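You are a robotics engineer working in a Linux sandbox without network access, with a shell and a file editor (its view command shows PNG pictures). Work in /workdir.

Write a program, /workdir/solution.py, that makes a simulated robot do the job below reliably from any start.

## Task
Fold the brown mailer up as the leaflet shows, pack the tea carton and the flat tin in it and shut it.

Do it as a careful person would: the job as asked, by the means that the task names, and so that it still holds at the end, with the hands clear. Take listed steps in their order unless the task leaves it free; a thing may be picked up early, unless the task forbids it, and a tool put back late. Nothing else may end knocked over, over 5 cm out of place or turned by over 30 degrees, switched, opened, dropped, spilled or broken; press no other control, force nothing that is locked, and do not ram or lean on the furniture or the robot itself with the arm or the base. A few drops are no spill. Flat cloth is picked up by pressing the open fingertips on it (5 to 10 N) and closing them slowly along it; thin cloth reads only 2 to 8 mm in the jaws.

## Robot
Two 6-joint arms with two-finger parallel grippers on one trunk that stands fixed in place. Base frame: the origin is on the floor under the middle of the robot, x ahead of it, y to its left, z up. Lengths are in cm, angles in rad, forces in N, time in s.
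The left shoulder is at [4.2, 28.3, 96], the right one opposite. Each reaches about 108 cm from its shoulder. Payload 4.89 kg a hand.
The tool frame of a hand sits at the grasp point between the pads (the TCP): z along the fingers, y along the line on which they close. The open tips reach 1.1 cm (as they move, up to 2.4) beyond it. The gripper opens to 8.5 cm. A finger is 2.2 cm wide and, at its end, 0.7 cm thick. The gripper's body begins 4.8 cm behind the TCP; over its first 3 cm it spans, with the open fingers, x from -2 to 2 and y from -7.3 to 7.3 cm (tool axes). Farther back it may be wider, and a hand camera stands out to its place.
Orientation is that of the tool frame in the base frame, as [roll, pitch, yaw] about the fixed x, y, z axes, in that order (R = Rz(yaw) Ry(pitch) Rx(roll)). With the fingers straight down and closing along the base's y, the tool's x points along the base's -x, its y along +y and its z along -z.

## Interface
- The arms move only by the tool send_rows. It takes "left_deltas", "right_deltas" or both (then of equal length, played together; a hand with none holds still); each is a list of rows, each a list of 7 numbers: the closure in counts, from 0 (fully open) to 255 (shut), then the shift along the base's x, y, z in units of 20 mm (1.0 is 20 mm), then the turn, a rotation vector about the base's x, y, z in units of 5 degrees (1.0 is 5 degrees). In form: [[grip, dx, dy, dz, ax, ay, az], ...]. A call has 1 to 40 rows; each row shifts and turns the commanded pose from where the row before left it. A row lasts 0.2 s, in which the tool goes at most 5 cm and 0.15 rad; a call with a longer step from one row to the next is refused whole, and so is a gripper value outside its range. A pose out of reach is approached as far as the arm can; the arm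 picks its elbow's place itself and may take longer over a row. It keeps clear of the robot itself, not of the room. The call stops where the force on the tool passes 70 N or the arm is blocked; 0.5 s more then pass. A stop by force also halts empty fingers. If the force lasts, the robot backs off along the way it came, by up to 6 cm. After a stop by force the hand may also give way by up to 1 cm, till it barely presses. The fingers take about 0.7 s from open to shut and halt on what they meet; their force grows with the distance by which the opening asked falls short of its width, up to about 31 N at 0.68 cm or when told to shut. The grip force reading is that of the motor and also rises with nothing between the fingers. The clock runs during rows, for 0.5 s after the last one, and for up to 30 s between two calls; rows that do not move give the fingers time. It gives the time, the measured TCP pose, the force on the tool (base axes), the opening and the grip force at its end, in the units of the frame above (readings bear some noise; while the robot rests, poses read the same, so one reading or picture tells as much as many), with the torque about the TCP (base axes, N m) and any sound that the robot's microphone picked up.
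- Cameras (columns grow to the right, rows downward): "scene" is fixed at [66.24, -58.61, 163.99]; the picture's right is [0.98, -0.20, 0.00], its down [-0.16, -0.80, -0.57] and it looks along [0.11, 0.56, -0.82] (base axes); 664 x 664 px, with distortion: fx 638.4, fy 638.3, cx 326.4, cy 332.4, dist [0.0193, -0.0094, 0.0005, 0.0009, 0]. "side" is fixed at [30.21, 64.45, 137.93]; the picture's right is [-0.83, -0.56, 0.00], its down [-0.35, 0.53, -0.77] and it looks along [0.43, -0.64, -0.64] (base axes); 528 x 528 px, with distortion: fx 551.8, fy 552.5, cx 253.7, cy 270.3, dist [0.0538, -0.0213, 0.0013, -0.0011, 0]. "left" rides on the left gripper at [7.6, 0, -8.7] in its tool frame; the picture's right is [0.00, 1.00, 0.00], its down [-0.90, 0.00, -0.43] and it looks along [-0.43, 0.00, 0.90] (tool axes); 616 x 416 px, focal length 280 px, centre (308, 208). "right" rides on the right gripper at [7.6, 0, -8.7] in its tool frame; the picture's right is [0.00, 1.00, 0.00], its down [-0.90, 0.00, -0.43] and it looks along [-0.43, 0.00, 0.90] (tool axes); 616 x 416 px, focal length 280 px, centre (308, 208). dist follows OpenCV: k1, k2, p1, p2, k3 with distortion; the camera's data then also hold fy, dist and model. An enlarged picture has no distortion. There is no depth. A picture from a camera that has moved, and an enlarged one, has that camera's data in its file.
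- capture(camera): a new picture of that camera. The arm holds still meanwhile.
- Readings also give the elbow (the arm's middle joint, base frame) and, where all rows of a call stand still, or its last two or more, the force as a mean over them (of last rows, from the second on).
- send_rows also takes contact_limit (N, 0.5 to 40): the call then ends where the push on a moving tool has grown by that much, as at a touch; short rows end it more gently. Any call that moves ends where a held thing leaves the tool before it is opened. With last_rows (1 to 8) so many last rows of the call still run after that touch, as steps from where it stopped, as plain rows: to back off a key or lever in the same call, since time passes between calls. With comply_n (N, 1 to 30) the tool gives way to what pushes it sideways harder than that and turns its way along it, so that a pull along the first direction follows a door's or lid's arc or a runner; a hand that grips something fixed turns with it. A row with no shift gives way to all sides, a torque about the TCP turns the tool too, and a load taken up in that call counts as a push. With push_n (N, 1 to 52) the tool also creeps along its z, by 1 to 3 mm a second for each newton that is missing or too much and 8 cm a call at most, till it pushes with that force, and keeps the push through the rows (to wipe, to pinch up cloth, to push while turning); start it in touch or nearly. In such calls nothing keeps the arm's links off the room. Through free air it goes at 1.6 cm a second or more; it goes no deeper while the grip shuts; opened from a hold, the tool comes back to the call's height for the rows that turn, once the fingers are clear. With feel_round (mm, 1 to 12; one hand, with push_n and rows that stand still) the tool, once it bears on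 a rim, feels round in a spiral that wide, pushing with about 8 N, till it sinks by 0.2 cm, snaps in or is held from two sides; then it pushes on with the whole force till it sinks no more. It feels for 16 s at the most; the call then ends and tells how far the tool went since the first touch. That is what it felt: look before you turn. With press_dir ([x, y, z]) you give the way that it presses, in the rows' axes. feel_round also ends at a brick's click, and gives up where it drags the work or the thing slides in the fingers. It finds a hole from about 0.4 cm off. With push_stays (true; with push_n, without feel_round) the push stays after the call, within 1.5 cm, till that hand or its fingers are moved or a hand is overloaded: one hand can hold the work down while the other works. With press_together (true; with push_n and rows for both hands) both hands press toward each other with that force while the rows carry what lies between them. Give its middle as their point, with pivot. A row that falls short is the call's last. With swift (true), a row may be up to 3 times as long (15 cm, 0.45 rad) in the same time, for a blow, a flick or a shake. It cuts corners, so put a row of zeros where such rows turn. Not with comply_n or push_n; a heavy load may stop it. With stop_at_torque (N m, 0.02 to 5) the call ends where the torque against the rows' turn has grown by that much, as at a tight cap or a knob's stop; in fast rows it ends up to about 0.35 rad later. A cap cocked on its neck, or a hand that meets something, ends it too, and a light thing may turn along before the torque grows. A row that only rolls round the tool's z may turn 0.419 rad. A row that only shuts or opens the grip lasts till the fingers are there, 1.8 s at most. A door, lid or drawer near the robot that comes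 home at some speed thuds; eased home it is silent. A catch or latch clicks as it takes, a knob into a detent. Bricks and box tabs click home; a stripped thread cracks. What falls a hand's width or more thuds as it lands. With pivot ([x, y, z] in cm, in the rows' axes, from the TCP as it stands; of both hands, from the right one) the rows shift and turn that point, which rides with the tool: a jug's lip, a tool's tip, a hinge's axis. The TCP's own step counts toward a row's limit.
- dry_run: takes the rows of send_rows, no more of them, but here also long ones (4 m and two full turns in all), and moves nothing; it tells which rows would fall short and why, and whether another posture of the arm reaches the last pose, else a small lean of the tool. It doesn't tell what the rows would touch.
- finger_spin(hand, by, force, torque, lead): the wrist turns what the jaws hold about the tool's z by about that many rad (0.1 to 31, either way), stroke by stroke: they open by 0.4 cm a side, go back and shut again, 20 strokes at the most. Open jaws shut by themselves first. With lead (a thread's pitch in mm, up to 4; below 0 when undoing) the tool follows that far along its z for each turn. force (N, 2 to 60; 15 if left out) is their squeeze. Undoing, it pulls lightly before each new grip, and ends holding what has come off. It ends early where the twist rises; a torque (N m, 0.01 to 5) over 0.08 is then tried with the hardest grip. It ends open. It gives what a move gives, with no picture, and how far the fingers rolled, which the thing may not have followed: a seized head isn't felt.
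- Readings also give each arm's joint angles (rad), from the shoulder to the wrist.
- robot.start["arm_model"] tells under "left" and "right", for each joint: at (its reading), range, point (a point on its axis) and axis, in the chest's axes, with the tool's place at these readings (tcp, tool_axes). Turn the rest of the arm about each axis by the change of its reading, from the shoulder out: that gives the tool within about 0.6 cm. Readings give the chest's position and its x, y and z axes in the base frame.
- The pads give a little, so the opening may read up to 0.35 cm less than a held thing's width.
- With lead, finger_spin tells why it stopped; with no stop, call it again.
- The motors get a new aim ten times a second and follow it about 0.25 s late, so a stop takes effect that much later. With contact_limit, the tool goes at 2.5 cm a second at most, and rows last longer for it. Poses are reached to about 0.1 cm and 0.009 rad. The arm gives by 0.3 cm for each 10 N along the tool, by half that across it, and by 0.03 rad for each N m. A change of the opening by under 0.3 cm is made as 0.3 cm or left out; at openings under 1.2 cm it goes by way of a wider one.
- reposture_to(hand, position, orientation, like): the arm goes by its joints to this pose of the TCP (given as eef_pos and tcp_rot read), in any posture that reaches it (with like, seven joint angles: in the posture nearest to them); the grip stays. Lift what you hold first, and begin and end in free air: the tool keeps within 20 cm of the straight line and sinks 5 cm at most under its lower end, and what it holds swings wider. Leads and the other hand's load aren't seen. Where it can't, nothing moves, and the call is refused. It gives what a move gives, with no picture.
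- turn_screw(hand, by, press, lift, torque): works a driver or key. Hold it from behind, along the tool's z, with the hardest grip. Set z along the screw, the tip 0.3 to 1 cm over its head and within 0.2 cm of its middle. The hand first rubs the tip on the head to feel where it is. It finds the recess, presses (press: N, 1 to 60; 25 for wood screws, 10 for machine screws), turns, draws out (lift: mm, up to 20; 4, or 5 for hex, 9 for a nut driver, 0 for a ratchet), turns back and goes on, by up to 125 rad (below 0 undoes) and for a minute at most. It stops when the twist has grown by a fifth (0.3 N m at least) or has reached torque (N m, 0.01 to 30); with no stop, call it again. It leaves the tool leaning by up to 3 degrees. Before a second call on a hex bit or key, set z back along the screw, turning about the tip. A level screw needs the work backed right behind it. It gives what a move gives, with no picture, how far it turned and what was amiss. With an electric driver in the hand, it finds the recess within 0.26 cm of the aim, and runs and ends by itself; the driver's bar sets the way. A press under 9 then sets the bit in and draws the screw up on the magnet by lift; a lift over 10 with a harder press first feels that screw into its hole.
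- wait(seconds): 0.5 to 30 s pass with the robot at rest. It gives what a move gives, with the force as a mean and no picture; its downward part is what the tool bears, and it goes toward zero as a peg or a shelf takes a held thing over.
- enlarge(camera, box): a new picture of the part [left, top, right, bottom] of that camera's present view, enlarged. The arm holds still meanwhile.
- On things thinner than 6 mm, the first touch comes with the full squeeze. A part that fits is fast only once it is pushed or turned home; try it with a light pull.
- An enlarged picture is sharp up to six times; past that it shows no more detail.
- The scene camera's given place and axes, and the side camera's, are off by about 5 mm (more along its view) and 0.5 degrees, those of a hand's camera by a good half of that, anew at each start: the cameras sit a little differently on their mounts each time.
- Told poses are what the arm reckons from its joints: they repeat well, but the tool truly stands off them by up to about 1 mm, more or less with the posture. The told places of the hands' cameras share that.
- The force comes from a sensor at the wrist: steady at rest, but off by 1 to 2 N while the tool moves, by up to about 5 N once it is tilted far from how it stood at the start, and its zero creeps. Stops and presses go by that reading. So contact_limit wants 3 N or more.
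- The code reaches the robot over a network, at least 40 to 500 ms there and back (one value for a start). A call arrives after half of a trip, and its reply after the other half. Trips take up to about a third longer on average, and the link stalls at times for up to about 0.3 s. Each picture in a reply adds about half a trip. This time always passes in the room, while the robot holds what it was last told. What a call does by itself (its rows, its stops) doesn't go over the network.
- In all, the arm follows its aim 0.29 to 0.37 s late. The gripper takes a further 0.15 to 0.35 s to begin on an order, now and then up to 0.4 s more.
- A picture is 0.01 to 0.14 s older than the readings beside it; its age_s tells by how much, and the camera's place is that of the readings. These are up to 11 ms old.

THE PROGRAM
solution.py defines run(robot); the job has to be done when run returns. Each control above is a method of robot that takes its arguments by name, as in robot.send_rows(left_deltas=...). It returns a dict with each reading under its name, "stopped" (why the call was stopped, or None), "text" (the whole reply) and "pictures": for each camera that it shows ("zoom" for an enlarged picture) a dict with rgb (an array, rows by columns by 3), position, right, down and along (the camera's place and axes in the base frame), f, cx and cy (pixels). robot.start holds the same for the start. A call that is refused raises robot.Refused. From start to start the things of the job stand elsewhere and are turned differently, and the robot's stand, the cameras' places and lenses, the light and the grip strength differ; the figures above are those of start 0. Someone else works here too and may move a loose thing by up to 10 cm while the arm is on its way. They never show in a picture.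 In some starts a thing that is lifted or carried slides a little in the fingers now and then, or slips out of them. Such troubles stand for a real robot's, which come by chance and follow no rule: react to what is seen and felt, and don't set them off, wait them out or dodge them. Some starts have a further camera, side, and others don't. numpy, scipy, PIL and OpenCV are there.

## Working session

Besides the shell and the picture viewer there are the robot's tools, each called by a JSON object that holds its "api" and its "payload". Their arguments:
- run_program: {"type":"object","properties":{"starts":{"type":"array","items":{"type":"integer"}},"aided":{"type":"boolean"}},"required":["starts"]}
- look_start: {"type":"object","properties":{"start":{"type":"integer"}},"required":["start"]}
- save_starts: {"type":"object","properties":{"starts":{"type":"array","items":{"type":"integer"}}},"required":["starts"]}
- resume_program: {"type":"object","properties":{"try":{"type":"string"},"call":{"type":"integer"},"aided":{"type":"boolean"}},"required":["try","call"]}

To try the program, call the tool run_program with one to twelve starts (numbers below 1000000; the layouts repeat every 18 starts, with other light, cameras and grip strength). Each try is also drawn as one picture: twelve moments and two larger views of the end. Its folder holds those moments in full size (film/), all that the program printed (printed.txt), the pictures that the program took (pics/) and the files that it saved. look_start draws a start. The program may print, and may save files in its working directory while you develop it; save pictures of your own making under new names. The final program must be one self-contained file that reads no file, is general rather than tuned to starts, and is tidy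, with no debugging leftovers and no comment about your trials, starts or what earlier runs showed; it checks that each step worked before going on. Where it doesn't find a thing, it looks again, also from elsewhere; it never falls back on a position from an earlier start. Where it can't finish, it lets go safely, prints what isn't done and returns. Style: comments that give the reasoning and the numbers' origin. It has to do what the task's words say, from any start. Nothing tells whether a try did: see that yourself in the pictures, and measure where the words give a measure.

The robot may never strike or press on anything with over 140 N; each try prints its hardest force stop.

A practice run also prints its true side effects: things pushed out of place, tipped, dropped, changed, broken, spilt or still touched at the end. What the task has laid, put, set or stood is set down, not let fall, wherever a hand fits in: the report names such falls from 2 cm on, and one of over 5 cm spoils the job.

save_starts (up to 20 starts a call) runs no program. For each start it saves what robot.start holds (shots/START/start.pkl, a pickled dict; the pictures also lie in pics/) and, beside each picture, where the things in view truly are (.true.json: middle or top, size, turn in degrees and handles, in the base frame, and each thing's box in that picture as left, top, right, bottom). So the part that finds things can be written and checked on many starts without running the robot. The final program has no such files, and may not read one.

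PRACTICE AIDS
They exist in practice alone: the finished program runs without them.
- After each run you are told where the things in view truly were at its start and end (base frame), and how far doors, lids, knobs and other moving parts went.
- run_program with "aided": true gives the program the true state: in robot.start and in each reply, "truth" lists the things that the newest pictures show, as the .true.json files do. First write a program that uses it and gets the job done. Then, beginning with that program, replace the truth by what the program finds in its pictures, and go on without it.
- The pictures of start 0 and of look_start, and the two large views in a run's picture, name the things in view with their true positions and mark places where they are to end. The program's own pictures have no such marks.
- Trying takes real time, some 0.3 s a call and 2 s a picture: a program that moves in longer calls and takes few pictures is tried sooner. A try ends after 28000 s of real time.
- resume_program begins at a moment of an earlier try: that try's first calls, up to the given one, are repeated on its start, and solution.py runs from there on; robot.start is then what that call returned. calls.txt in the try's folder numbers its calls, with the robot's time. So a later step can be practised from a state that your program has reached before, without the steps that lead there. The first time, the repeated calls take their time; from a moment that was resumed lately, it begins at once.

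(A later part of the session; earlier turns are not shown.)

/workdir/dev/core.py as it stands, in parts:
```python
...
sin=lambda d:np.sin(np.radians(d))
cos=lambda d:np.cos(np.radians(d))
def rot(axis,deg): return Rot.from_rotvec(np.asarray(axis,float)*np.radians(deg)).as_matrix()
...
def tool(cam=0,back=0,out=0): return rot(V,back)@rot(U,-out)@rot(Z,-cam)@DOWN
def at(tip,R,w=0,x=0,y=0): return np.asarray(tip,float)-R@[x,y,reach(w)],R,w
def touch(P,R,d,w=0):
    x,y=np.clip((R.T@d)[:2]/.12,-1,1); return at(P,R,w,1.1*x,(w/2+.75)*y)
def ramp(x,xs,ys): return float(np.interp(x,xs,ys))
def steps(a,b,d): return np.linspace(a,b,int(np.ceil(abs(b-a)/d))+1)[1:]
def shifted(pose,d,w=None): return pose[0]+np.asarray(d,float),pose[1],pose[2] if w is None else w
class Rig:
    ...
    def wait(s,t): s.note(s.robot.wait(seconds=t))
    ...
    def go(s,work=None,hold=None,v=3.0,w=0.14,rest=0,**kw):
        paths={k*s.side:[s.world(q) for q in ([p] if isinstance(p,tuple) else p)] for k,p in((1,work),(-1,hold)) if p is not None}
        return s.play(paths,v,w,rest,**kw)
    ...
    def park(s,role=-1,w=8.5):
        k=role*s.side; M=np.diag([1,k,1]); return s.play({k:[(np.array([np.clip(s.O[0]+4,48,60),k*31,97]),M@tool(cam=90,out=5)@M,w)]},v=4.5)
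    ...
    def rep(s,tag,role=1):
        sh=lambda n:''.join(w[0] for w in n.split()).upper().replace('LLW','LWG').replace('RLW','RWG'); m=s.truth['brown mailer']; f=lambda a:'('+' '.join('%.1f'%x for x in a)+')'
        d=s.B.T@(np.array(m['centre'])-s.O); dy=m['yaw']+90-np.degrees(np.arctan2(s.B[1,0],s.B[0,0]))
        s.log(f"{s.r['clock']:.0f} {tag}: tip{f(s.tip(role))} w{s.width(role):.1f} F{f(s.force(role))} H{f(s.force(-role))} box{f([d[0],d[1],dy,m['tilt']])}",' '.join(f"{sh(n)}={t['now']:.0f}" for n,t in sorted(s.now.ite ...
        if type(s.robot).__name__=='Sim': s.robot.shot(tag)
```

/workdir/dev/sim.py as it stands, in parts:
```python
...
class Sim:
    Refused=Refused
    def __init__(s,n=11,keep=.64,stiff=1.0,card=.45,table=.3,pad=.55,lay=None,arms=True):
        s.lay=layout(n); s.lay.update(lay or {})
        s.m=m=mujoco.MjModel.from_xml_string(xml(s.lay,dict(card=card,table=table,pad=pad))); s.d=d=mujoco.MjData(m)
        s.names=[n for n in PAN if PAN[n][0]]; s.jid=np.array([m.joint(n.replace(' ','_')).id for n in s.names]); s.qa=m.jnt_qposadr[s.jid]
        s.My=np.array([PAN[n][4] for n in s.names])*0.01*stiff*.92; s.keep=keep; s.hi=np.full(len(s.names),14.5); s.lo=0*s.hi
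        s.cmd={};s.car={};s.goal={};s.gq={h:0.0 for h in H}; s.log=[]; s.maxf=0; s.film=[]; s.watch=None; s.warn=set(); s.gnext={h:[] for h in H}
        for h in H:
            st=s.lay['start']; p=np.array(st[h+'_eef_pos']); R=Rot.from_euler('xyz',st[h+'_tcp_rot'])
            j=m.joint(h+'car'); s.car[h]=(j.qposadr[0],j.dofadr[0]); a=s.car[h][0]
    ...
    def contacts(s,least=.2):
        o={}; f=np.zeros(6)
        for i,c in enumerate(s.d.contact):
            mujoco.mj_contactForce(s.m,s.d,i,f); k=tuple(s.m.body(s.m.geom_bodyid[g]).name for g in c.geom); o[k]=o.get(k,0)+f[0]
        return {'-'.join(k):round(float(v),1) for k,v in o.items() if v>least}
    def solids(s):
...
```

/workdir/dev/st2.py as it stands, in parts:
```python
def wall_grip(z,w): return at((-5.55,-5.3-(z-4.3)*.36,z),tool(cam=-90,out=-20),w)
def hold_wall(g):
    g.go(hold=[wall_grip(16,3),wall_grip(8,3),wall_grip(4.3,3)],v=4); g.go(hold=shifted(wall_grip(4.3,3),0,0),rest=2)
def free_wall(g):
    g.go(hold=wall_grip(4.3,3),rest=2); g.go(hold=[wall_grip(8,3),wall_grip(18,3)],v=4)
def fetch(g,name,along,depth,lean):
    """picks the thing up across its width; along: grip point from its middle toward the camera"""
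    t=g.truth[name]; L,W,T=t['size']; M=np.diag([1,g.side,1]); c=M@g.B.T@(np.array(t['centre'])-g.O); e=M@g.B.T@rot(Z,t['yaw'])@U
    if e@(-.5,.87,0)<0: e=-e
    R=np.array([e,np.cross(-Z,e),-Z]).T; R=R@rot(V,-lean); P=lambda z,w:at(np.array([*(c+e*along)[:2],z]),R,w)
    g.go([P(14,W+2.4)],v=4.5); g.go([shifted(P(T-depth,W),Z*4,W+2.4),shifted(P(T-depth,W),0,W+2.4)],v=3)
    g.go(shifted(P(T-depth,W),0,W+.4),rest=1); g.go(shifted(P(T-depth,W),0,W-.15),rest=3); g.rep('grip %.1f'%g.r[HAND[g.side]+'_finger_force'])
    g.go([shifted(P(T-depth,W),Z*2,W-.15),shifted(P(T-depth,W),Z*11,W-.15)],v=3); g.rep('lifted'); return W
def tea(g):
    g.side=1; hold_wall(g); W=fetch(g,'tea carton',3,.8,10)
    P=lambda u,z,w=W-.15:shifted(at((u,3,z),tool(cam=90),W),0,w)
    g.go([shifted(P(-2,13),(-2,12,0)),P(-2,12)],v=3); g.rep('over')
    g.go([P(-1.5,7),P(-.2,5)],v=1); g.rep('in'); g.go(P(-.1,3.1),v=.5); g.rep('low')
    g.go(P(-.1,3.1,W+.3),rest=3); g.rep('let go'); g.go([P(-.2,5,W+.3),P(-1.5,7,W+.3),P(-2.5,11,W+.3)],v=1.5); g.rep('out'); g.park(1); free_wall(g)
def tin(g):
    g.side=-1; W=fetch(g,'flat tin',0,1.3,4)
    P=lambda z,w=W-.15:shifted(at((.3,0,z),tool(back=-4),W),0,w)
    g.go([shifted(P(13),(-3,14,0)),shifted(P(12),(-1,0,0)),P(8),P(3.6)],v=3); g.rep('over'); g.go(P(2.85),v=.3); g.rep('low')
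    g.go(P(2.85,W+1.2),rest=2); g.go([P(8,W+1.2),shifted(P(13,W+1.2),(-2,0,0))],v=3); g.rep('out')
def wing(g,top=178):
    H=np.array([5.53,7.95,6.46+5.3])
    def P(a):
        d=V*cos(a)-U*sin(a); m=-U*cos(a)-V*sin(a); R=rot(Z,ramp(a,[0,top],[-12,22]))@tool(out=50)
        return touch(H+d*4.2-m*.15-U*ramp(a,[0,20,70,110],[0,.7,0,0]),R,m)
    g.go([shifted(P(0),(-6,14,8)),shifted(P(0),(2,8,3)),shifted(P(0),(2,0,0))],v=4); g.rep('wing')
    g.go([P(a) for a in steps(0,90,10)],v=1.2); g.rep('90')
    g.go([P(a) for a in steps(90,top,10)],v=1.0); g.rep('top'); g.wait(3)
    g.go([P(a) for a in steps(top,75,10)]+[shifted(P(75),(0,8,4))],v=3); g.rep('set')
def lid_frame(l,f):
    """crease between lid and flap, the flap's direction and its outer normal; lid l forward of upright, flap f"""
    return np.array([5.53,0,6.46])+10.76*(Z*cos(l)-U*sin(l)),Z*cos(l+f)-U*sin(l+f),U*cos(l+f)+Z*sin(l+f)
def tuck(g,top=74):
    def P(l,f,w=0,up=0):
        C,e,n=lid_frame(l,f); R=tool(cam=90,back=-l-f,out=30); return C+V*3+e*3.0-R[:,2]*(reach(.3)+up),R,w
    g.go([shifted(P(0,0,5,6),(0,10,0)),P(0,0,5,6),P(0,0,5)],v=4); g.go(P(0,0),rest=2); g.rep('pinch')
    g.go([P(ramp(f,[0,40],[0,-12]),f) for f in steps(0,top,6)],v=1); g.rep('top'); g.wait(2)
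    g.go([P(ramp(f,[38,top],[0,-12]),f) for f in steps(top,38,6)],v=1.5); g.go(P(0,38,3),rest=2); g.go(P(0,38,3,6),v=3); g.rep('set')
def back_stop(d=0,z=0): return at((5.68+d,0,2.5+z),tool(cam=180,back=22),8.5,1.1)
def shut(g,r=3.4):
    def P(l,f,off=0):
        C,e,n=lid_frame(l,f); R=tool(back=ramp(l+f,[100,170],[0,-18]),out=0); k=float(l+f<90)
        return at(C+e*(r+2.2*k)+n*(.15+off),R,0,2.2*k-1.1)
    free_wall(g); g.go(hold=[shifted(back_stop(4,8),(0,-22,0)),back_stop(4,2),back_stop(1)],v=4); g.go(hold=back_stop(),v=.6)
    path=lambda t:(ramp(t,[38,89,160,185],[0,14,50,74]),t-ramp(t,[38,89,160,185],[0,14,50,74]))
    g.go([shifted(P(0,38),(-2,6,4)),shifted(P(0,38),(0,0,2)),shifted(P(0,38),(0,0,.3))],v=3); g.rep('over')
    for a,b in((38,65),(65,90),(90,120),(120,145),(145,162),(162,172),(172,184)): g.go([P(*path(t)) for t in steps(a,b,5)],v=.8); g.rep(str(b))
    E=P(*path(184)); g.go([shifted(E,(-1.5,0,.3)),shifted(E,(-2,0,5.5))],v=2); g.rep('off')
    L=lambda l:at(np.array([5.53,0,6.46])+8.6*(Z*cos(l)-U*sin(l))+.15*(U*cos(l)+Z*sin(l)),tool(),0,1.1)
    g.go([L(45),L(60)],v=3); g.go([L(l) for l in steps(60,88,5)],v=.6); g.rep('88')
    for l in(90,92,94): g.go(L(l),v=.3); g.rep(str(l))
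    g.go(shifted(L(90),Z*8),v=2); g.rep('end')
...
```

View /workdir/dev/out/a.png

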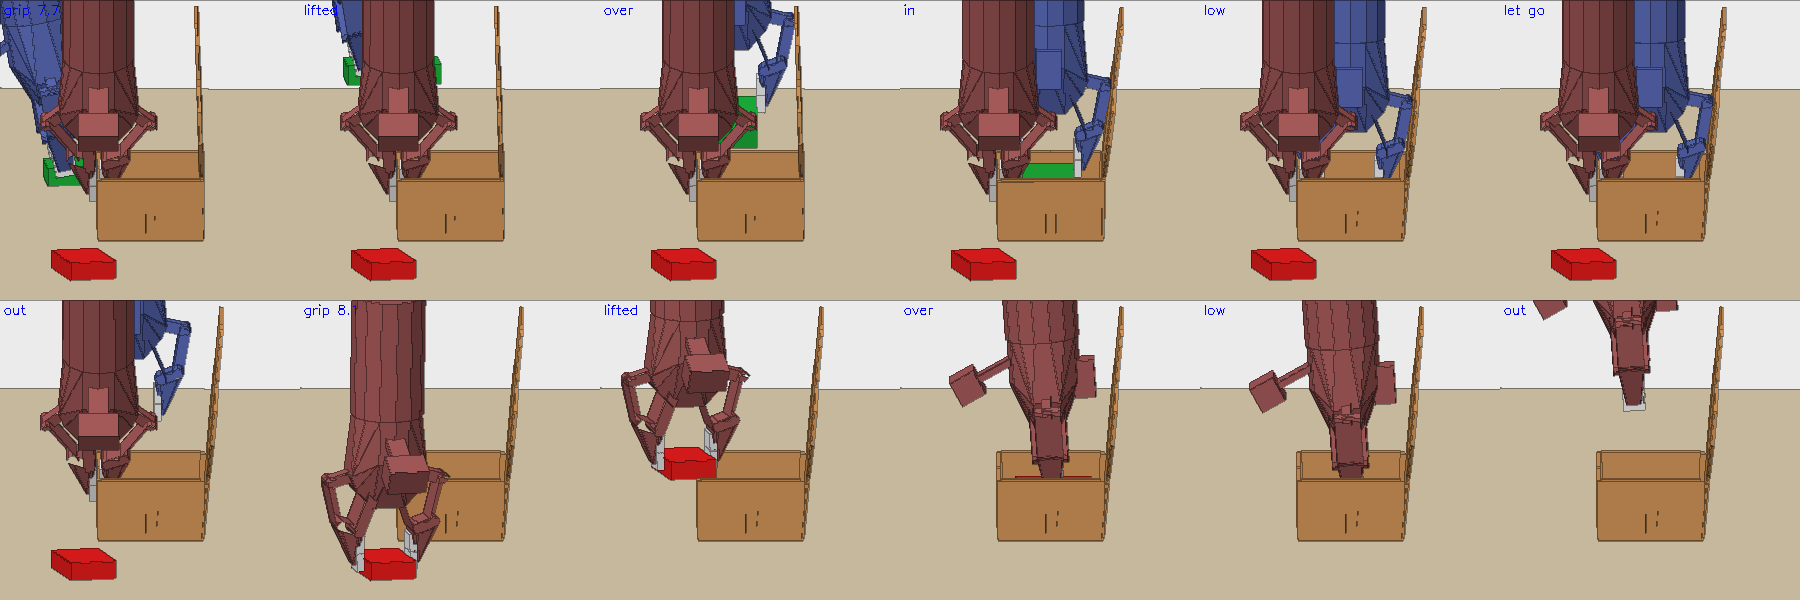

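```bash
cd /workdir/dev; python - <<'E'
s=open('st2.py').read()
i=s.index('def tea(g)'); j=s.index('def tin(g)')
s=s[:i]+'''def tea(g):
    g.side=1; hold_wall(g); W=fetch(g,'tea carton',3.2,.8,12)
    P=lambda u,z,w=W-.15:shifted(at((u,4.2,z),tool(cam=90,back=-3),W),0,w)
    g.go([shifted(P(-2,13),(-2,12,0)),P(-1.5,12)],v=3); g.rep('over')
    g.go([P(-1,7),P(0,5)],v=1); g.rep('in'); g.go(P(.15,3.5),v=.5); g.rep('low')
    g.go(P(.15,3.5,W+.3),rest=3); g.rep('let go'); g.go([P(0,5,W+.3),P(-1,7,W+.3),P(-2,11,W+.3)],v=1.5); g.rep('out'); g.park(1); free_wall(g)
'''+s[j:]
s=s.replace("at((.3,0,z),tool(back=-4)","at((.3,.0-.8,z),tool(back=-4)")
i=s.index('def wing(g'); j=s.index('def lid_frame')
s=s[:i]+'''def wing(g,top=166):
    H=np.array([5.53,7.95,6.46+5.6]); R=tool(cam=90,out=48); sy=-np.sign(R[0,1])
    def P(a,gap=0):
        d=V*cos(a)-U*sin(a); m=-U*cos(a)-V*sin(a); k=.75*(a<90)
        q=H+d*(3.6+k)-m*.15+U*(k-ramp(a,[0,20,60,90],[0,.8,.5,0])); w=max(0,5.68+gap+ramp(a,[0,40,95,115],[0,1.2,1.2,0])-q[0])
        return at(q,R,w,-1.1,sy*w/2)
    g.go([shifted(P(0),(-4,14,6)),shifted(P(0),(3,8,3)),shifted(P(0),(3,0,0))],v=4); g.rep('wing')
    g.go([P(a) for a in steps(0,88,11)],v=1.2); g.rep('88')
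    g.go([P(a) for a in steps(88,130,11)],v=1.0); g.rep('130')
    g.go([P(a) for a in steps(130,top,9)],v=.6,rest=1); g.rep('top'); g.wait(3)
    g.go([P(a,.6) for a in steps(top,91,12)]+[shifted(P(91,.6),(0,4,1)),shifted(P(91,.6),(0,9,5))],v=3); g.rep('set')
'''+s[j:]
s=s.replace("def tuck(g,top=74)","def tuck(g,top=72)").replace("[0,-12]","[0,-3]").replace("(5.68+d,0,2.5+z)","(5.68+d,0,5.0+z)").replace("-5.3-(z-4.3)","-5.5-(z-4.3)")
open('st2.py','w').write(s)
s=open('core.py').read()
s=s.replace("abs(t['now']-90)<12","abs(t['now']-90)<(2 if n[:2] in('ba','fr') else 12)")
open('core.py','w').write(s)
s=open('sim.py').read()
s=s.replace("if v>least}","if v>least and not(s.quiet and all(('wall' in n or 'ear' in n or n in('base','tea','flat')) for n in k) or s.quiet and k[0]=='front_wall' and k[1][-1]=='p' and v>25)}").replace("    Refused=Refused\n","    Refused=Refused; quiet=0\n")
open('sim.py','w').write(s)
E
F='s/ H\([^)]*\)//'
python go.py st.py,st2.py 'sim.quiet=1; g.tray=1; g.side=1; g.park(); g.park(1); tea(g); tin(g)' n=16 from=d16 card=.8 con=2 view='90,10,16,(0,0,8)' to=e16 px=300 cols=6| sed -E "$F"
python go.py st.py,st2.py 'sim.quiet=1; g.tray=2; g.side=-1; hold_wall(g); wing(g); change(g); wing(g); tuck(g)' n=16 from=e16 card=.8 con=2 view='0,45,16,(0,0,10)' to=f16 px=300 cols=6| sed -E "$F"
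```

```text
279 grip 7.7: tip(-9.4 27.5 1.2) w5.4 F(-0.1 0.1 0.5) box(0.0 0.0 -0.1 0.0)  tea(-6.2 27.7 1.0 6.0 0.0) fla(-7.1 -29.1 1.0 16.0 0.0)
      {tea-leftap: 10.2, tea-leftbp: 10.1}
280 lifted: tip(-9.4 27.5 12.2) w5.4 F(0.0 0.0 -0.4) box(0.0 0.0 -0.1 0.0)  tea(-6.2 27.7 12.0 6.0 0.2) fla(-7.1 -29.1 1.0 16.0 0.0)
      {tea-leftap: 10.3, tea-leftbp: 10.3}
284 over: tip(-1.5 4.2 12.0) w5.4 F(0.0 0.0 -0.4) box(0.0 0.0 -0.1 0.0)  tea(-1.4 1.1 11.1 2.3 12.9) fla(-7.1 -29.1 1.0 16.0 0.0)
      {tea-leftap: 10.3, tea-leftbp: 10.3}
287 in: tip(-0.0 4.2 5.0) w5.4 F(-0.9 0.0 0.2) box(0.0 0.0 -0.1 0.1) L=-7 tea(0.0 1.1 4.1 2.3 13.1) fla(-7.1 -29.1 1.0 16.0 0.0)
      {lid-leftac: 1.0, tea-leftap: 10.2, tea-leftbp: 10.3}
288 low: tip(0.1 4.2 3.5) w5.4 F(-0.7 0.0 0.0) box(0.0 0.0 -0.1 0.0) L=-4 tea(0.2 1.1 2.6 2.3 13.2) fla(-7.1 -29.1 1.0 16.0 0.0)
      {lid-leftac: 0.7, tea-leftap: 10.3, tea-leftbp: 10.3}
289 let go: tip(0.1 4.2 3.5) w5.6 F(-0.7 0.0 -0.2) box(0.1 0.0 -0.1 0.0) L=-4 tea(0.2 1.5 1.3 2.8 0.0) fla(-7.1 -29.1 1.0 16.0 0.0)
      {lid-leftac: 0.6}
291 out: tip(-2.0 4.2 11.0) w5.6 F(0.0 0.0 -0.0) box(0.0 0.0 -0.1 0.0) BW=88 tea(0.2 1.5 1.3 2.8 0.0) fla(-7.1 -29.1 1.0 16.0 0.0)
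301 grip 8.1: tip(-7.1 29.1 0.6) w5.0 F(-0.0 0.0 0.5) box(0.0 0.0 -0.1 0.0) BW=88 tea(0.2 1.5 1.3 2.8 0.0) fla(-7.2 -29.1 1.0 16.0 0.0)
      {flat-rightap: 10.4, flat-rightbp: 10.4}
303 lifted: tip(-7.1 29.1 11.6) w5.0 F(0.0 -0.0 -0.6) box(0.0 0.0 -0.1 0.0) BW=88 tea(0.2 1.5 1.3 2.8 0.0) fla(-7.2 -29.1 11.9 16.0 0.0)
      {flat-rightap: 10.6, flat-rightbp: 10.6}
308 over: tip(0.3 -0.8 3.6) w5.0 F(0.0 -0.0 -0.6) box(0.0 0.0 -0.1 0.0) BW=88 tea(0.2 1.5 1.3 2.8 0.0) fla(0.3 0.8 3.9 1.7 0.1)
      {flat-rightap: 10.6, flat-rightbp: 10.6}
309 low: tip(0.3 -0.8 2.9) w5.0 F(0.0 0.1 2.1) box(0.0 0.0 -0.1 0.0) BW=88 tea(0.2 1.5 1.3 2.8 0.0) fla(0.3 0.8 3.2 1.7 0.0)
      {flat-rightap: 10.2, flat-rightbp: 10.3}
311 out: tip(-1.7 -0.8 13.2) w6.1 F(0.0 -0.0 -0.0) box(0.0 0.0 -0.1 0.0) BW=88 tea(0.2 1.5 1.3 2.8 0.0) fla(0.3 0.8 3.2 1.7 0.0)
real 27 s, sim 311 s, max force 2
  !! ARMS t=313.1 ('near link link', np.float64(1.5))
  !! ARMS t=313.1 ('near cam link', np.float64(0.5))
  !! ARMS t=313.3 ('near w2 link', np.float64(1.3))
  !! ARMS t=313.3 ('near w3 link', np.float64(0.5))
  !! ARMS t=313.3 ('near w3 fa', np.float64(1.2))
  !! ARMS t=313.3 ('near cam fa', np.float64(0.2))
  !! ARMS t=313.5 ('near w2 fa', np.float64(0.7))
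  !! ARMS t=313.5 ('near link fa', np.float64(1.1))
320 wing: tip(9.4 13.0 11.2) w0.0 F(0.0 -0.0 -0.0) box(0.0 -0.0 0.0 0.0) BW=88
323 88: tip(4.4 9.0 11.2) w4.9 F(0.3 2.8 0.3) box(-0.0 0.1 0.2 0.9) L=2 RWG=84
      {rightap-right_lid_wing: 2.8}
324 130: tip(4.2 6.6 11.3) w2.9 F(-0.3 3.7 0.8) box(0.1 0.1 0.7 0.8) RWG=127
      {lid-rightbp: 0.3, rightap-right_lid_wing: 3.2}
325 top: tip(5.1 5.3 11.3) w1.1 F(0.6 3.4 0.4) box(0.1 0.1 0.6 0.7) L=-2 RWG=167
      {lid-rightbp: 3.6, rightap-right_lid_wing: 3.2}
330 set: tip(4.7 17.8 16.2) w5.5 F(0.0 -0.0 -0.0) box(0.0 0.0 0.1 0.0) RWG=100
338 wing: tip(9.4 13.0 11.2) w0.0 F(0.0 0.0 -0.0) box(0.0 0.0 0.0 0.0) RWG=103
341 88: tip(4.4 9.1 11.2) w4.9 F(0.1 2.8 0.2) box(-0.0 -0.0 -0.3 0.8) LWG=85 L=2 RWG=105
      {leftbp-left_lid_wing: 2.8}
342 130: tip(4.2 6.6 11.3) w2.9 F(-0.2 3.7 0.5) box(0.1 -0.1 -0.8 0.5) LWG=128 RWG=104
      {lid-leftap: 0.4, leftbp-left_lid_wing: 3.1}
344 top: tip(5.1 5.3 11.2) w1.1 F(0.6 3.4 0.2) box(0.0 -0.1 -0.7 0.4) LWG=167 L=-2 RWG=103
      {lid-leftap: 3.5, leftbp-left_lid_wing: 3.2}
348 set: tip(4.7 17.8 16.2) w5.5 F(0.0 0.0 -0.0) box(0.0 -0.0 -0.2 0.0) LWG=100 RWG=102
351 pinch: tip(5.5 3.0 20.2) w0.3 F(-0.3 0.2 0.2) box(0.0 -0.0 -0.2 0.0) LWG=100 L=-2 RWG=102
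      {leftap-tuck_flap: 32.0, leftbp-tuck_flap: 32.3}
354 top: tip(3.2 3.0 18.3) w0.3 F(-1.2 0.4 1.7) box(0.1 0.0 -0.3 0.0) BW=88 LWG=100 RWG=100 TF=70
      {leftap-tuck_flap: 32.9, leftbp-tuck_flap: 31.7}
360 set: tip(0.4 6.0 23.7) w2.9 F(0.0 0.0 -0.0) box(0.0 0.0 -0.1 0.0) BW=88 LWG=100 RWG=100 TF=36
real 30 s, sim 360 s, max force 4
```

View /workdir/dev/out/a.png

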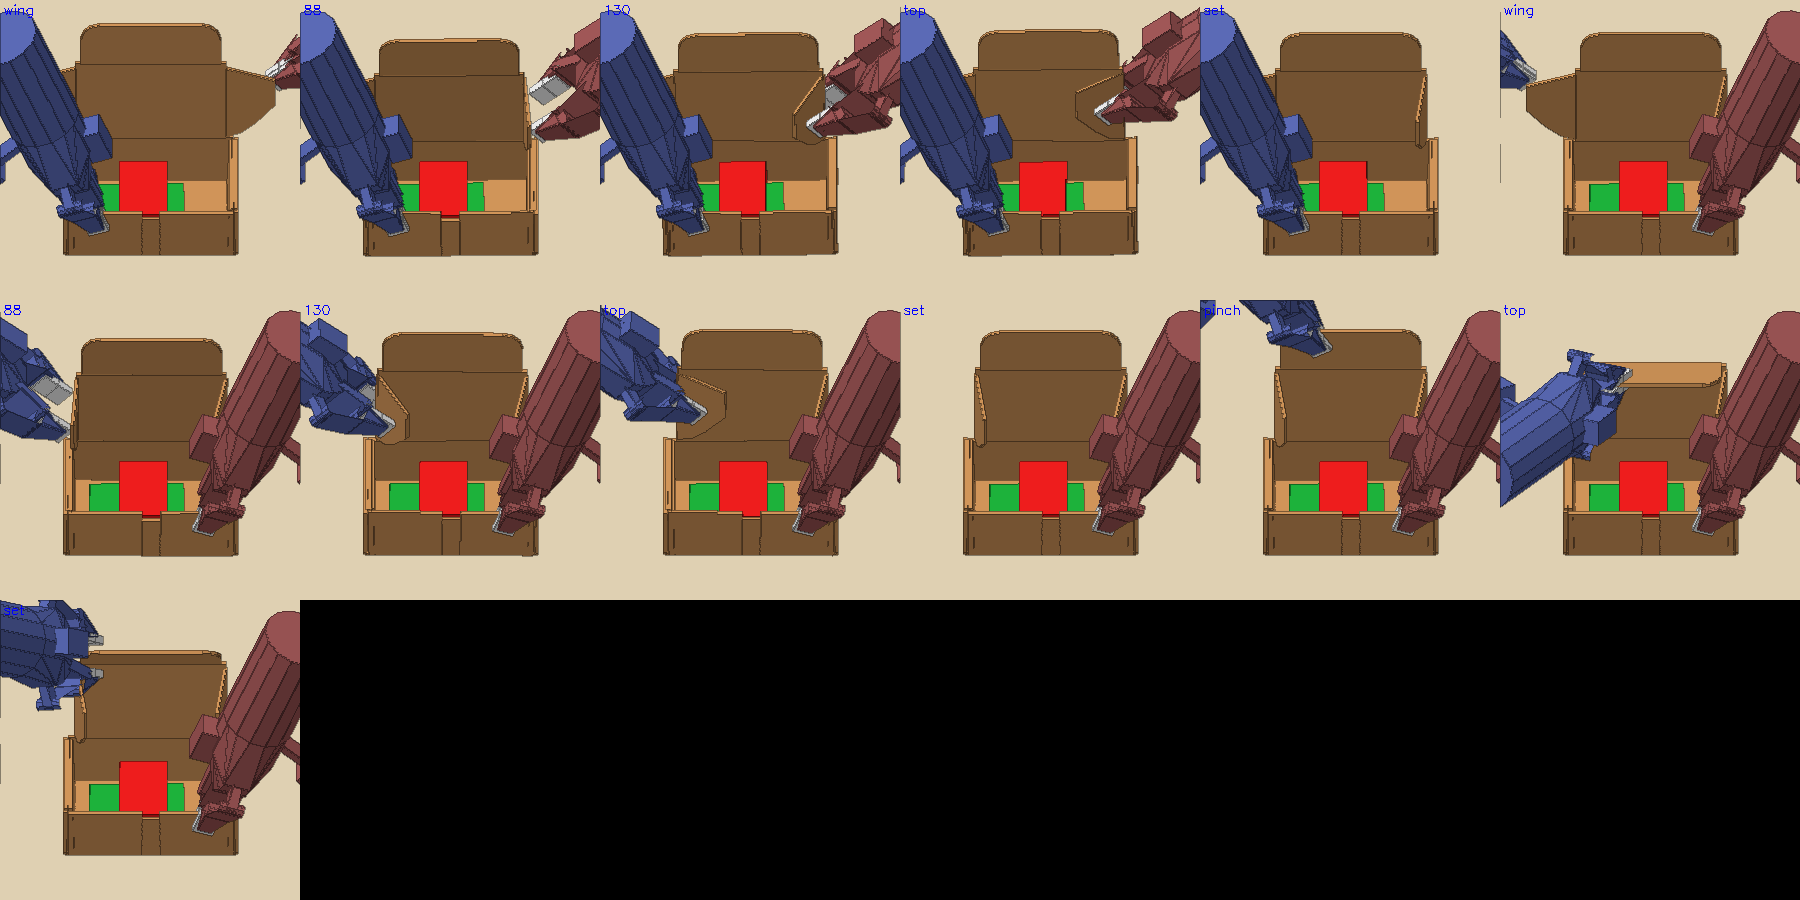

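```bash
cd /workdir/dev; F='s/ H\([^)]*\)//'
python go.py st.py,st2.py 'sim.quiet=0; g.tray=2; g.side=1; shut(g)' n=16 from=f16 card=.6 con=2 view='90,3,14,(0,0,11)' to=g16 px=300 cols=5| sed -E "$F" | sed -E 's/[a-z_]*(ear|inner_wall)-?[a-z_]*(ear|inner_wall|outer_wall): [0-9.]*,? ?//g; s/base-[a-z_]*: [0-9.]*,? ?//g'
```

```text
  !! ARMS t=364.0 ('right limit 5', array([-0.04,  0.29,  1.87,  1.78,  1.55, -3.08]))
  !! ARMS t=369.4 ('near link w2', np.float64(1.3))
  !! ARMS t=369.6 ('near link w1', np.float64(0.9))
  !! ARMS t=369.6 ('near fb w1', np.float64(1.4))
  !! ARMS t=369.6 ('near fb w2', np.float64(1.1))
  !! ARMS t=370.0 ('near w3 w2', np.float64(0.8))
  !! ARMS t=370.2 ('near w2 w2', np.float64(0.2))
  !! ARMS t=370.2 ('near w3 w1', np.float64(-0.1))
  !! ARMS t=370.2 ('near fa w2', np.float64(1.0))
  !! ARMS t=370.2 ('near cam w1', np.float64(0.4))
  !! ARMS t=370.2 ('near cam w2', np.float64(-0.4))
  !! ARMS t=370.4 ('near w2 w1', np.float64(0.3))
  !! ARMS t=370.4 ('near fa w1', np.float64(1.5))
371 over: tip(3.3 -0.0 22.0) w0.0 F(0.0 0.0 -0.0) box(-1.9 -0.0 0.0 0.0) LWG=100 RWG=99 TF=35
      {back_wall-right_wall_top: 0.3, tea-flat: 0.6}
373 65: tip(0.2 -0.0 19.7) w0.0 F(0.3 0.0 1.0) box(-1.9 -0.0 0.0 0.0) LWG=100 L=6 RWG=99 TF=42
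      {back_wall-left_wall_top: 0.7, back_wall-right_wall_top: 0.5, leftap-tuck_flap: 0.4, leftbp-tuck_flap: 0.6, tea-flat: 0.6}
375 90: tip(-1.7 -0.0 17.2) w0.0 F(-1.0 -0.1 4.3) box(-1.9 -0.0 0.0 0.0) LWG=100 L=13 RWG=99 TF=73
      {back_wall-left_wall_top: 0.4, back_wall-right_wall_top: 0.4, leftap-tuck_flap: 2.3, leftbp-tuck_flap: 2.0, tea-flat: 0.6}
376 120: tip(-4.1 -0.0 14.4) w0.0 F(-6.3 -0.2 10.4) box(-1.8 -0.0 0.1 0.0) LWG=100 L=30 RWG=99 TF=115
      {back_wall-rightap: 1.4, back_wall-rightbp: 1.4, leftap-tuck_flap: 6.1, leftbp-tuck_flap: 4.9, tea-flat: 0.6}
378 145: tip(-5.5 -0.0 12.0) w0.0 F(-24.1 -0.4 17.9) box(-1.8 -0.0 0.1 5.1) LWG=100 L=53 RWG=99 TF=116
      {back_wall-rightap: 12.2, back_wall-rightbp: 12.0, tuck_flap-left_lid_wing: 2.6, tuck_flap-right_lid_wing: 2.2, leftap-tuck_flap: 15.4, leftbp-tuck_flap: 12.5, tea-flat: 0.6}
379 162: tip(-6.1 -0.0 10.1) w0.0 F(-34.6 -0.6 15.9) box(-1.7 -0.0 0.1 7.9) LWG=100 L=67 RWG=99 TF=116
      {back_wall-rightap: 18.5, back_wall-rightbp: 18.1, tuck_flap-left_lid_wing: 3.8, tuck_flap-right_lid_wing: 3.3, leftap-tuck_flap: 19.6, leftbp-tuck_flap: 16.0, tea-flat: 0.6}
380 172: tip(-6.6 -0.0 8.2) w0.0 F(-37.7 -0.4 9.3) box(-1.7 -0.0 -0.0 8.2) LWG=100 L=79 RWG=99 TF=116
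      {back_wall-rightap: 19.6, back_wall-rightbp: 19.6, tuck_flap-left_lid_wing: 4.0, tuck_flap-right_lid_wing: 3.4, leftap-tuck_flap: 18.4, leftbp-tuck_flap: 18.0, tea-flat: 0.6}
382 184: tip(-6.8 -0.0 6.1) w0.0 F(-40.9 -0.2 5.5) box(-1.8 -0.0 -0.0 1.0) BW=83 LWG=100 L=91 RWG=99 TF=115
      {front_wall-leftaf: 0.8, back_wall-rightap: 21.7, back_wall-rightbp: 22.0, leftap-tuck_flap: 20.1, leftbp-tuck_flap: 20.3, left_wall_top-left_back_ear: 1.4, right_wall_top-right_back_ear: 0.8, tea-flat: 0.6}
383 off: tip(-7.7 -0.0 11.4) w0.0 F(0.0 0.0 -0.0) box(-2.1 -0.0 0.1 0.0) LWG=100 L=66 RWG=99 TF=104
      {front_wall-tuck_flap: 1.7, back_wall-rightbp: 0.3, tea-flat: 0.6}
  !! ARMS t=385.4 ('near cam cam', np.float64(1.4))
387 88: tip(-2.0 -0.0 7.0) w0.0 F(-1.2 -0.0 2.8) box(-2.1 -0.0 0.1 0.0) FW=82 LWG=100 L=87 RWG=99 TF=90
      {front_wall-tuck_flap: 1.3, left_wall_top-left_front_ear: 5.5, right_wall_top-right_front_ear: 4.1, lid-leftap: 1.5, lid-leftbp: 1.2, tea-flat: 0.6}
388 90: tip(-2.0 -0.0 6.7) w0.0 F(-1.2 -0.1 2.7) box(-2.1 -0.0 0.1 0.0) FW=82 LWG=100 L=90 RWG=99 TF=88
      {front_wall-tuck_flap: 1.3, left_wall_top-left_front_ear: 5.5, right_wall_top-right_front_ear: 4.1, back_wall-rightbp: 0.3, lid-leftap: 1.6, lid-leftbp: 1.1, tea-flat: 0.6}
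389 92: tip(-2.0 -0.0 6.4) w0.0 F(-1.4 -0.1 3.8) box(-2.1 -0.0 0.1 0.0) FW=82 LWG=100 L=93 RWG=99 TF=86
      {front_wall-tuck_flap: 1.2, left_wall_top-left_front_ear: 5.4, right_wall_top-right_front_ear: 4.0, back_wall-rightbp: 0.4, lid-leftap: 2.2, lid-leftbp: 1.7, tea-flat: 0.6}
390 94: tip(-2.0 -0.0 6.4) w0.0 F(-1.9 -0.1 12.0) box(-2.1 -0.0 0.0 0.0) FW=82 LWG=100 L=94 RWG=99 TF=86
      {left_wall_top-left_front_ear: 5.6, right_wall_top-right_front_ear: 4.1, back_wall-rightbp: 0.4, lid-leftap: 6.4, lid-leftbp: 5.7, tea-flat: 0.6}
391 end: tip(-2.0 -0.0 14.6) w0.0 F(0.0 0.0 -0.0) box(-2.1 -0.0 0.1 0.0) FW=82 LWG=100 L=82 RWG=99 TF=93
      {front_wall-tuck_flap: 2.1, left_wall_top-left_front_ear: 5.6, right_wall_top-right_front_ear: 4.1, tea-flat: 0.6}
real 22 s, sim 391 s, max force 43
```

View /workdir/dev/out/a.png

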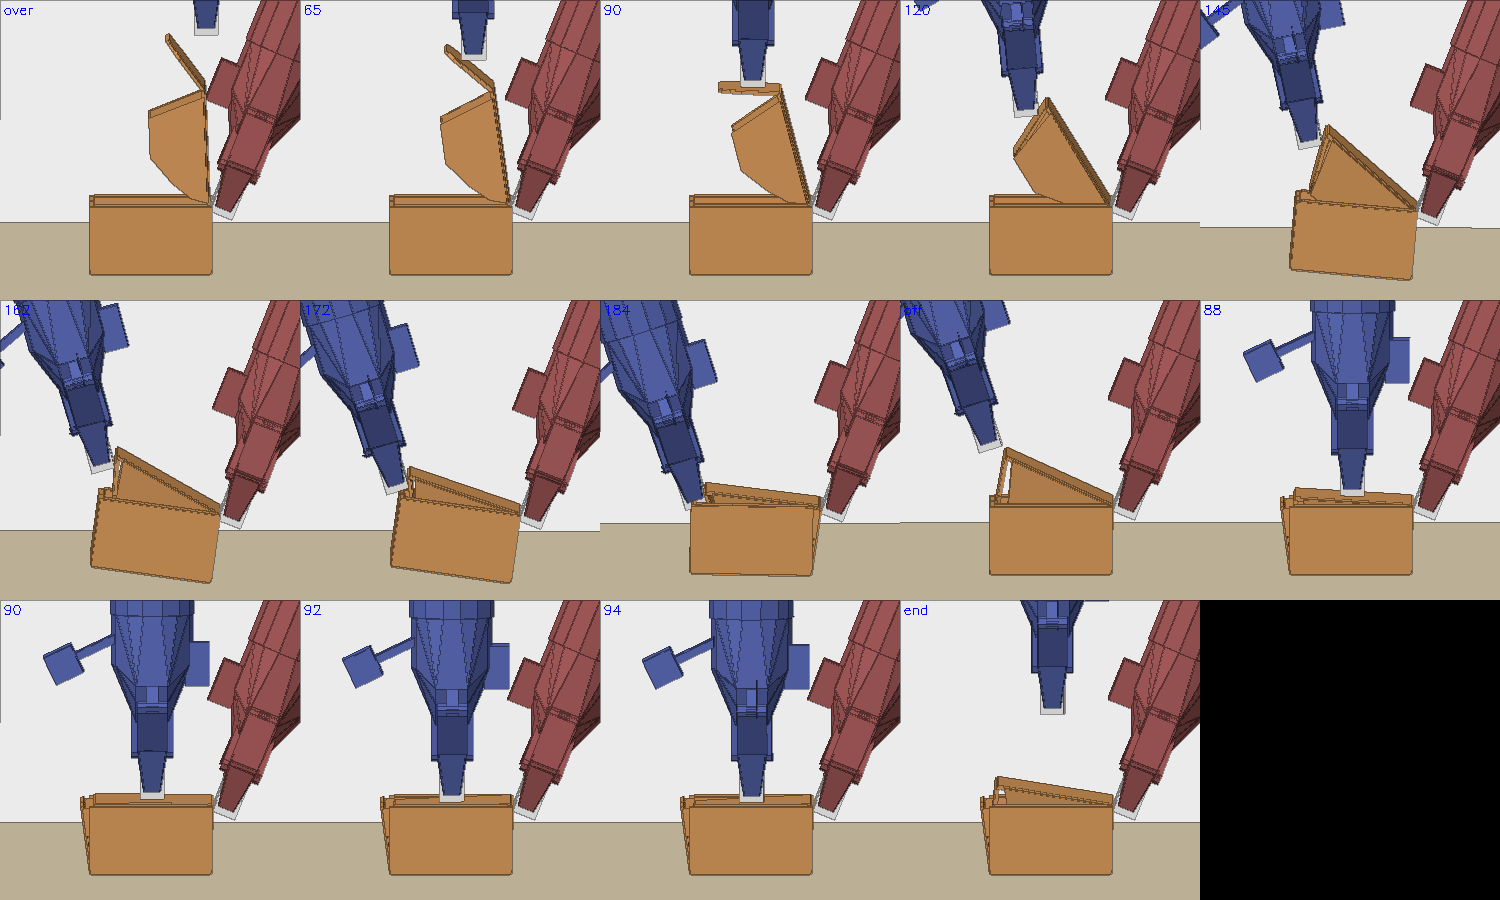

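```bash
cd /workdir/dev; python - <<'E'
s=open('st2.py').read()
i=s.index('def back_stop'); j=s.index('def shut')
s=s[:i]+"def back_stop(d=0,z=0): return touch((5.68+d,.6,4.8+z),rot(Z,40)@tool(cam=-90,out=-48),-U)\n"+s[j:]
s=s.replace("g.go(hold=[shifted(back_stop(4,8),(0,-22,0)),back_stop(4,2),back_stop(1)],v=4)","g.go(hold=[shifted(back_stop(0,8),(0,-20,0)),shifted(back_stop(3,4),(0,-12,0)),back_stop(3,1),back_stop(.8)],v=4)")
s=s.replace("[38,89,160,185],[0,14,50,74]","[38,89,161,183],[0,14,50,72]").replace("(172,184)","(172,181)").replace("path(184)","path(181)").replace("def wing(g,top=166)","def wing(g,top=160)")
open('st2.py','w').write(s)
E
F='s/ H\([^)]*\)//'
python go.py st.py,st2.py 'sim.quiet=0; g.tray=2; g.side=1; shut(g)' n=16 from=f16 card=.6 con=2 view='90,3,14,(0,0,11)' to=g16 px=300 cols=5| sed -E "$F" | sed -E 's/[a-z_]*(ear|inner_wall)-?[a-z_]*(ear|inner_wall|outer_wall): [0-9.]*,? ?//g; s/base-[a-z_]*: [0-9.]*,? ?//g'; python kin.py e16,f16,g16
```

```text
370 over: tip(3.3 -0.0 22.0) w0.0 F(0.0 0.0 -0.0) box(-0.3 0.0 -1.3 0.0) BW=88 LWG=100 RWG=100 TF=36
      {tea-flat: 0.6}
372 65: tip(0.2 0.0 19.7) w0.0 F(-0.5 1.1 2.4) box(-0.2 0.0 -1.3 0.0) BW=88 LWG=100 L=6 RWG=100 TF=61
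      {leftap-tuck_flap: 1.1, leftbp-tuck_flap: 1.3, tea-flat: 0.6}
374 90: tip(-1.7 0.0 17.1) w0.0 F(-0.7 1.2 3.4) box(-0.2 -0.0 -1.3 0.0) LWG=100 L=10 RWG=100 TF=81
      {leftap-tuck_flap: 1.5, leftbp-tuck_flap: 2.0, tea-flat: 0.6}
376 120: tip(-3.9 0.0 14.3) w0.0 F(-1.2 0.9 3.6) box(-0.2 -0.1 -1.2 0.0) LWG=100 L=22 RWG=100 TF=96
      {back_wall-left_wall_top: 0.7, back_wall-left_inner_wall: 0.3, back_wall-right_wall_top: 0.8, back_wall-right_inner_wall: 0.5, leftbp-tuck_flap: 3.7, tea-flat: 0.6}
377 145: tip(-4.9 -0.0 11.6) w0.0 F(-2.2 0.0 3.0) box(0.2 -0.1 -0.7 0.0) LWG=100 L=37 RWG=100 TF=102
      {back_wall-left_wall_top: 0.6, back_wall-right_wall_top: 0.7, back_wall-right_inner_wall: 0.4, back_wall-rightap: 0.9, leftbp-tuck_flap: 3.6, tea-flat: 0.6}
378 162: tip(-5.2 -0.0 9.8) w0.0 F(-2.9 -0.2 2.6) box(0.3 -0.1 -0.6 0.0) LWG=100 L=45 RWG=100 TF=108
      {back_wall-rightap: 1.7, leftbp-tuck_flap: 3.7, tea-flat: 0.6}
380 172: tip(-5.6 -0.0 8.0) w0.0 F(-2.9 -0.2 1.9) box(0.3 -0.1 -0.4 0.0) LWG=100 L=55 RWG=100 TF=108
      {back_wall-rightap: 1.9, leftbp-tuck_flap: 3.3, tea-flat: 0.6}
381 181: tip(-5.8 -0.0 6.4) w0.0 F(-3.0 -0.2 1.5) box(0.3 -0.1 -0.3 0.0) LWG=100 L=64 RWG=100 TF=108
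      {back_wall-rightap: 2.1, leftbp-tuck_flap: 3.1, tea-flat: 0.6}
382 off: tip(-7.7 -0.0 11.9) w0.0 F(-0.3 -0.0 0.5) box(0.2 -0.1 -0.4 0.0) FW=84 LWG=100 L=43 RWG=100 TF=69
      {back_wall-rightap: 0.8, leftbp-tuck_flap: 0.6, tea-flat: 0.6}
STOP contact
386 88: tip(-2.8 -0.1 10.4) w0.0 F(-33.0 -1.6 42.5) box(-2.2 -0.1 0.0 32.6) BW=83 LWG=100 L=69 RWG=100 TF=116
      {front_wall-left_wall_top: 9.7, front_wall-left_inner_wall: 4.1, front_wall-right_wall_top: 9.8, front_wall-right_inner_wall: 4.0, front_wall-leftaf: 19.7, front_wall-leftbf: 21.6, back_wall-rightap: 22.0, tuck_flap-left_lid_wing: 12.8, tuck_flap-right_lid_wing: 10.4, leftap-tuck_flap: 13.2, leftbp-tuck_flap: 10.2, tea-flat: 0.6}
STOP contact
387 90: tip(-3.0 -0.1 10.2) w0.0 F(-38.7 -2.0 49.0) box(-2.1 -0.1 0.1 30.2) BW=82 LWG=100 L=69 RWG=100 TF=116
      {front_wall-left_wall_top: 9.9, front_wall-left_inner_wall: 4.1, front_wall-right_wall_top: 10.0, front_wall-right_inner_wall: 4.1, front_wall-leftaf: 19.2, front_wall-leftbf: 25.3, back_wall-rightap: 19.8, lid-rightaf: 1.7, tuck_flap-left_lid_wing: 16.1, tuck_flap-right_lid_wing: 13.2, leftap-tuck_flap: 20.9, leftbp-tuck_flap: 9.8, left_wall_top-left_back_ear: 5.2, right_wall_top-right_back_ear: 5.0, tea-flat: 0.5}
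STOP contact
387 92: tip(-3.1 -0.1 10.0) w0.0 F(-42.0 -2.1 51.2) box(-2.0 -0.1 0.1 28.7) BW=82 LWG=100 L=70 RWG=100 TF=116
      {front_wall-left_wall_top: 9.3, front_wall-left_inner_wall: 3.6, front_wall-right_wall_top: 9.1, front_wall-right_inner_wall: 3.8, front_wall-leftaf: 17.6, front_wall-leftbf: 26.5, back_wall-flat: 0.4, back_wall-rightap: 16.9, lid-rightaf: 6.5, tuck_flap-left_lid_wing: 18.8, tuck_flap-right_lid_wing: 15.3, leftap-tuck_flap: 25.5, leftbp-tuck_flap: 10.3, left_wall_top-left_back_ear: 6.6, right_wall_top-right_back_ear: 9.5, tea-flat: 0.6}
STOP contact
388 94: tip(-3.1 -0.1 9.9) w0.0 F(-43.8 -2.1 51.7) box(-1.9 -0.1 0.0 27.8) BW=82 LWG=100 L=70 RWG=99 TF=116
      {front_wall-left_wall_top: 9.4, front_wall-left_inner_wall: 3.2, front_wall-right_wall_top: 9.0, front_wall-right_inner_wall: 3.7, front_wall-leftaf: 16.3, front_wall-leftbf: 25.9, back_wall-flat: 0.4, back_wall-rightaf: 1.3, back_wall-rightap: 15.2, lid-rightaf: 8.2, tuck_flap-left_lid_wing: 20.0, tuck_flap-right_lid_wing: 16.2, leftap-tuck_flap: 26.6, leftbp-tuck_flap: 11.2, left_wall_top-left_back_ear: 5.2, right_wall_top-right_back_ear: 12.9, tea-flat: 0.8}
389 end: tip(-1.5 0.0 14.6) w0.0 F(-0.7 -0.7 1.7) box(-2.7 -0.1 -0.2 28.4) BW=82 LWG=100 L=43 RWG=99 TF=99
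      {lid-rightaf: 0.7, leftbp-tuck_flap: 1.8, left_wall_top-left_back_ear: 0.8, right_wall_top-right_back_ear: 0.9, tea-flat: 0.5}
real 20 s, sim 389 s, max force 70
(44, -7, 1) (44, -7) 0 elbow 1.5 over j6 2.7 wing: near link link 1.4, near w2 link 0.1, near w3 link 0.3, near w3 fa 0.8, near cam link -0.4, near cam fa 0.3, near w2 fa 0.7, near link fa 1.1
(44, -7, -1) (44, -7) 0 elbow 1.52 over j6 2.5 wing: near link link 1.4, near link w2 0.1, near link w3 0.3, near link cam -0.4, near fb w3 0.8, near fb cam 0.3, near fb w2 0.7, near fb link 1.1
(44, 3, 1) (44, 3) 0 elbow 1.57 grip 7.7 j6 2.5 wing: near link link 1.4, near w2 link 0.1, near w3 link 0.3, near w3 fa 0.8, near cam link -0.4, near cam fa 0.3, near w2 fa 0.7, near link fa 1.1
(56, -7, 1) (56, -7) 0 elbow 1.2 over j6 2.6 wing: near link link 1.4, near w2 link 0.1, near w3 link 0.3, near w3 fa 0.8, near cam link -0.4, near cam fa 0.3, near w2 fa 0.7, near link fa 1.1
(56, -7, -1) (56, -7) 0 elbow 1.08 over j6 2.5 wing: near link link 1.4, near link w2 0.1, near link w3 0.3, near link cam -0.4, near fb w3 0.8, near fb cam 0.3, near fb w2 0.7, near fb link 1.1
(64, -3, 1) (64, -3) 0 elbow 0.84 over j6 2.6 wing: near link link 1.4, near w2 link 0.1, near w3 link 0.3, near w3 fa 0.8, near cam link -0.4, near cam fa 0.3, near w2 fa 0.7, near link fa 1.1
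(64, -3, -1) (64, -3) 0 elbow 0.73 over j6 2.5 wing: near link link 1.4, near link w2 0.1, near link w3 0.3, near link cam -0.4, near fb w3 0.8, near fb cam 0.3, near fb w2 0.7, near fb link 1.1
```

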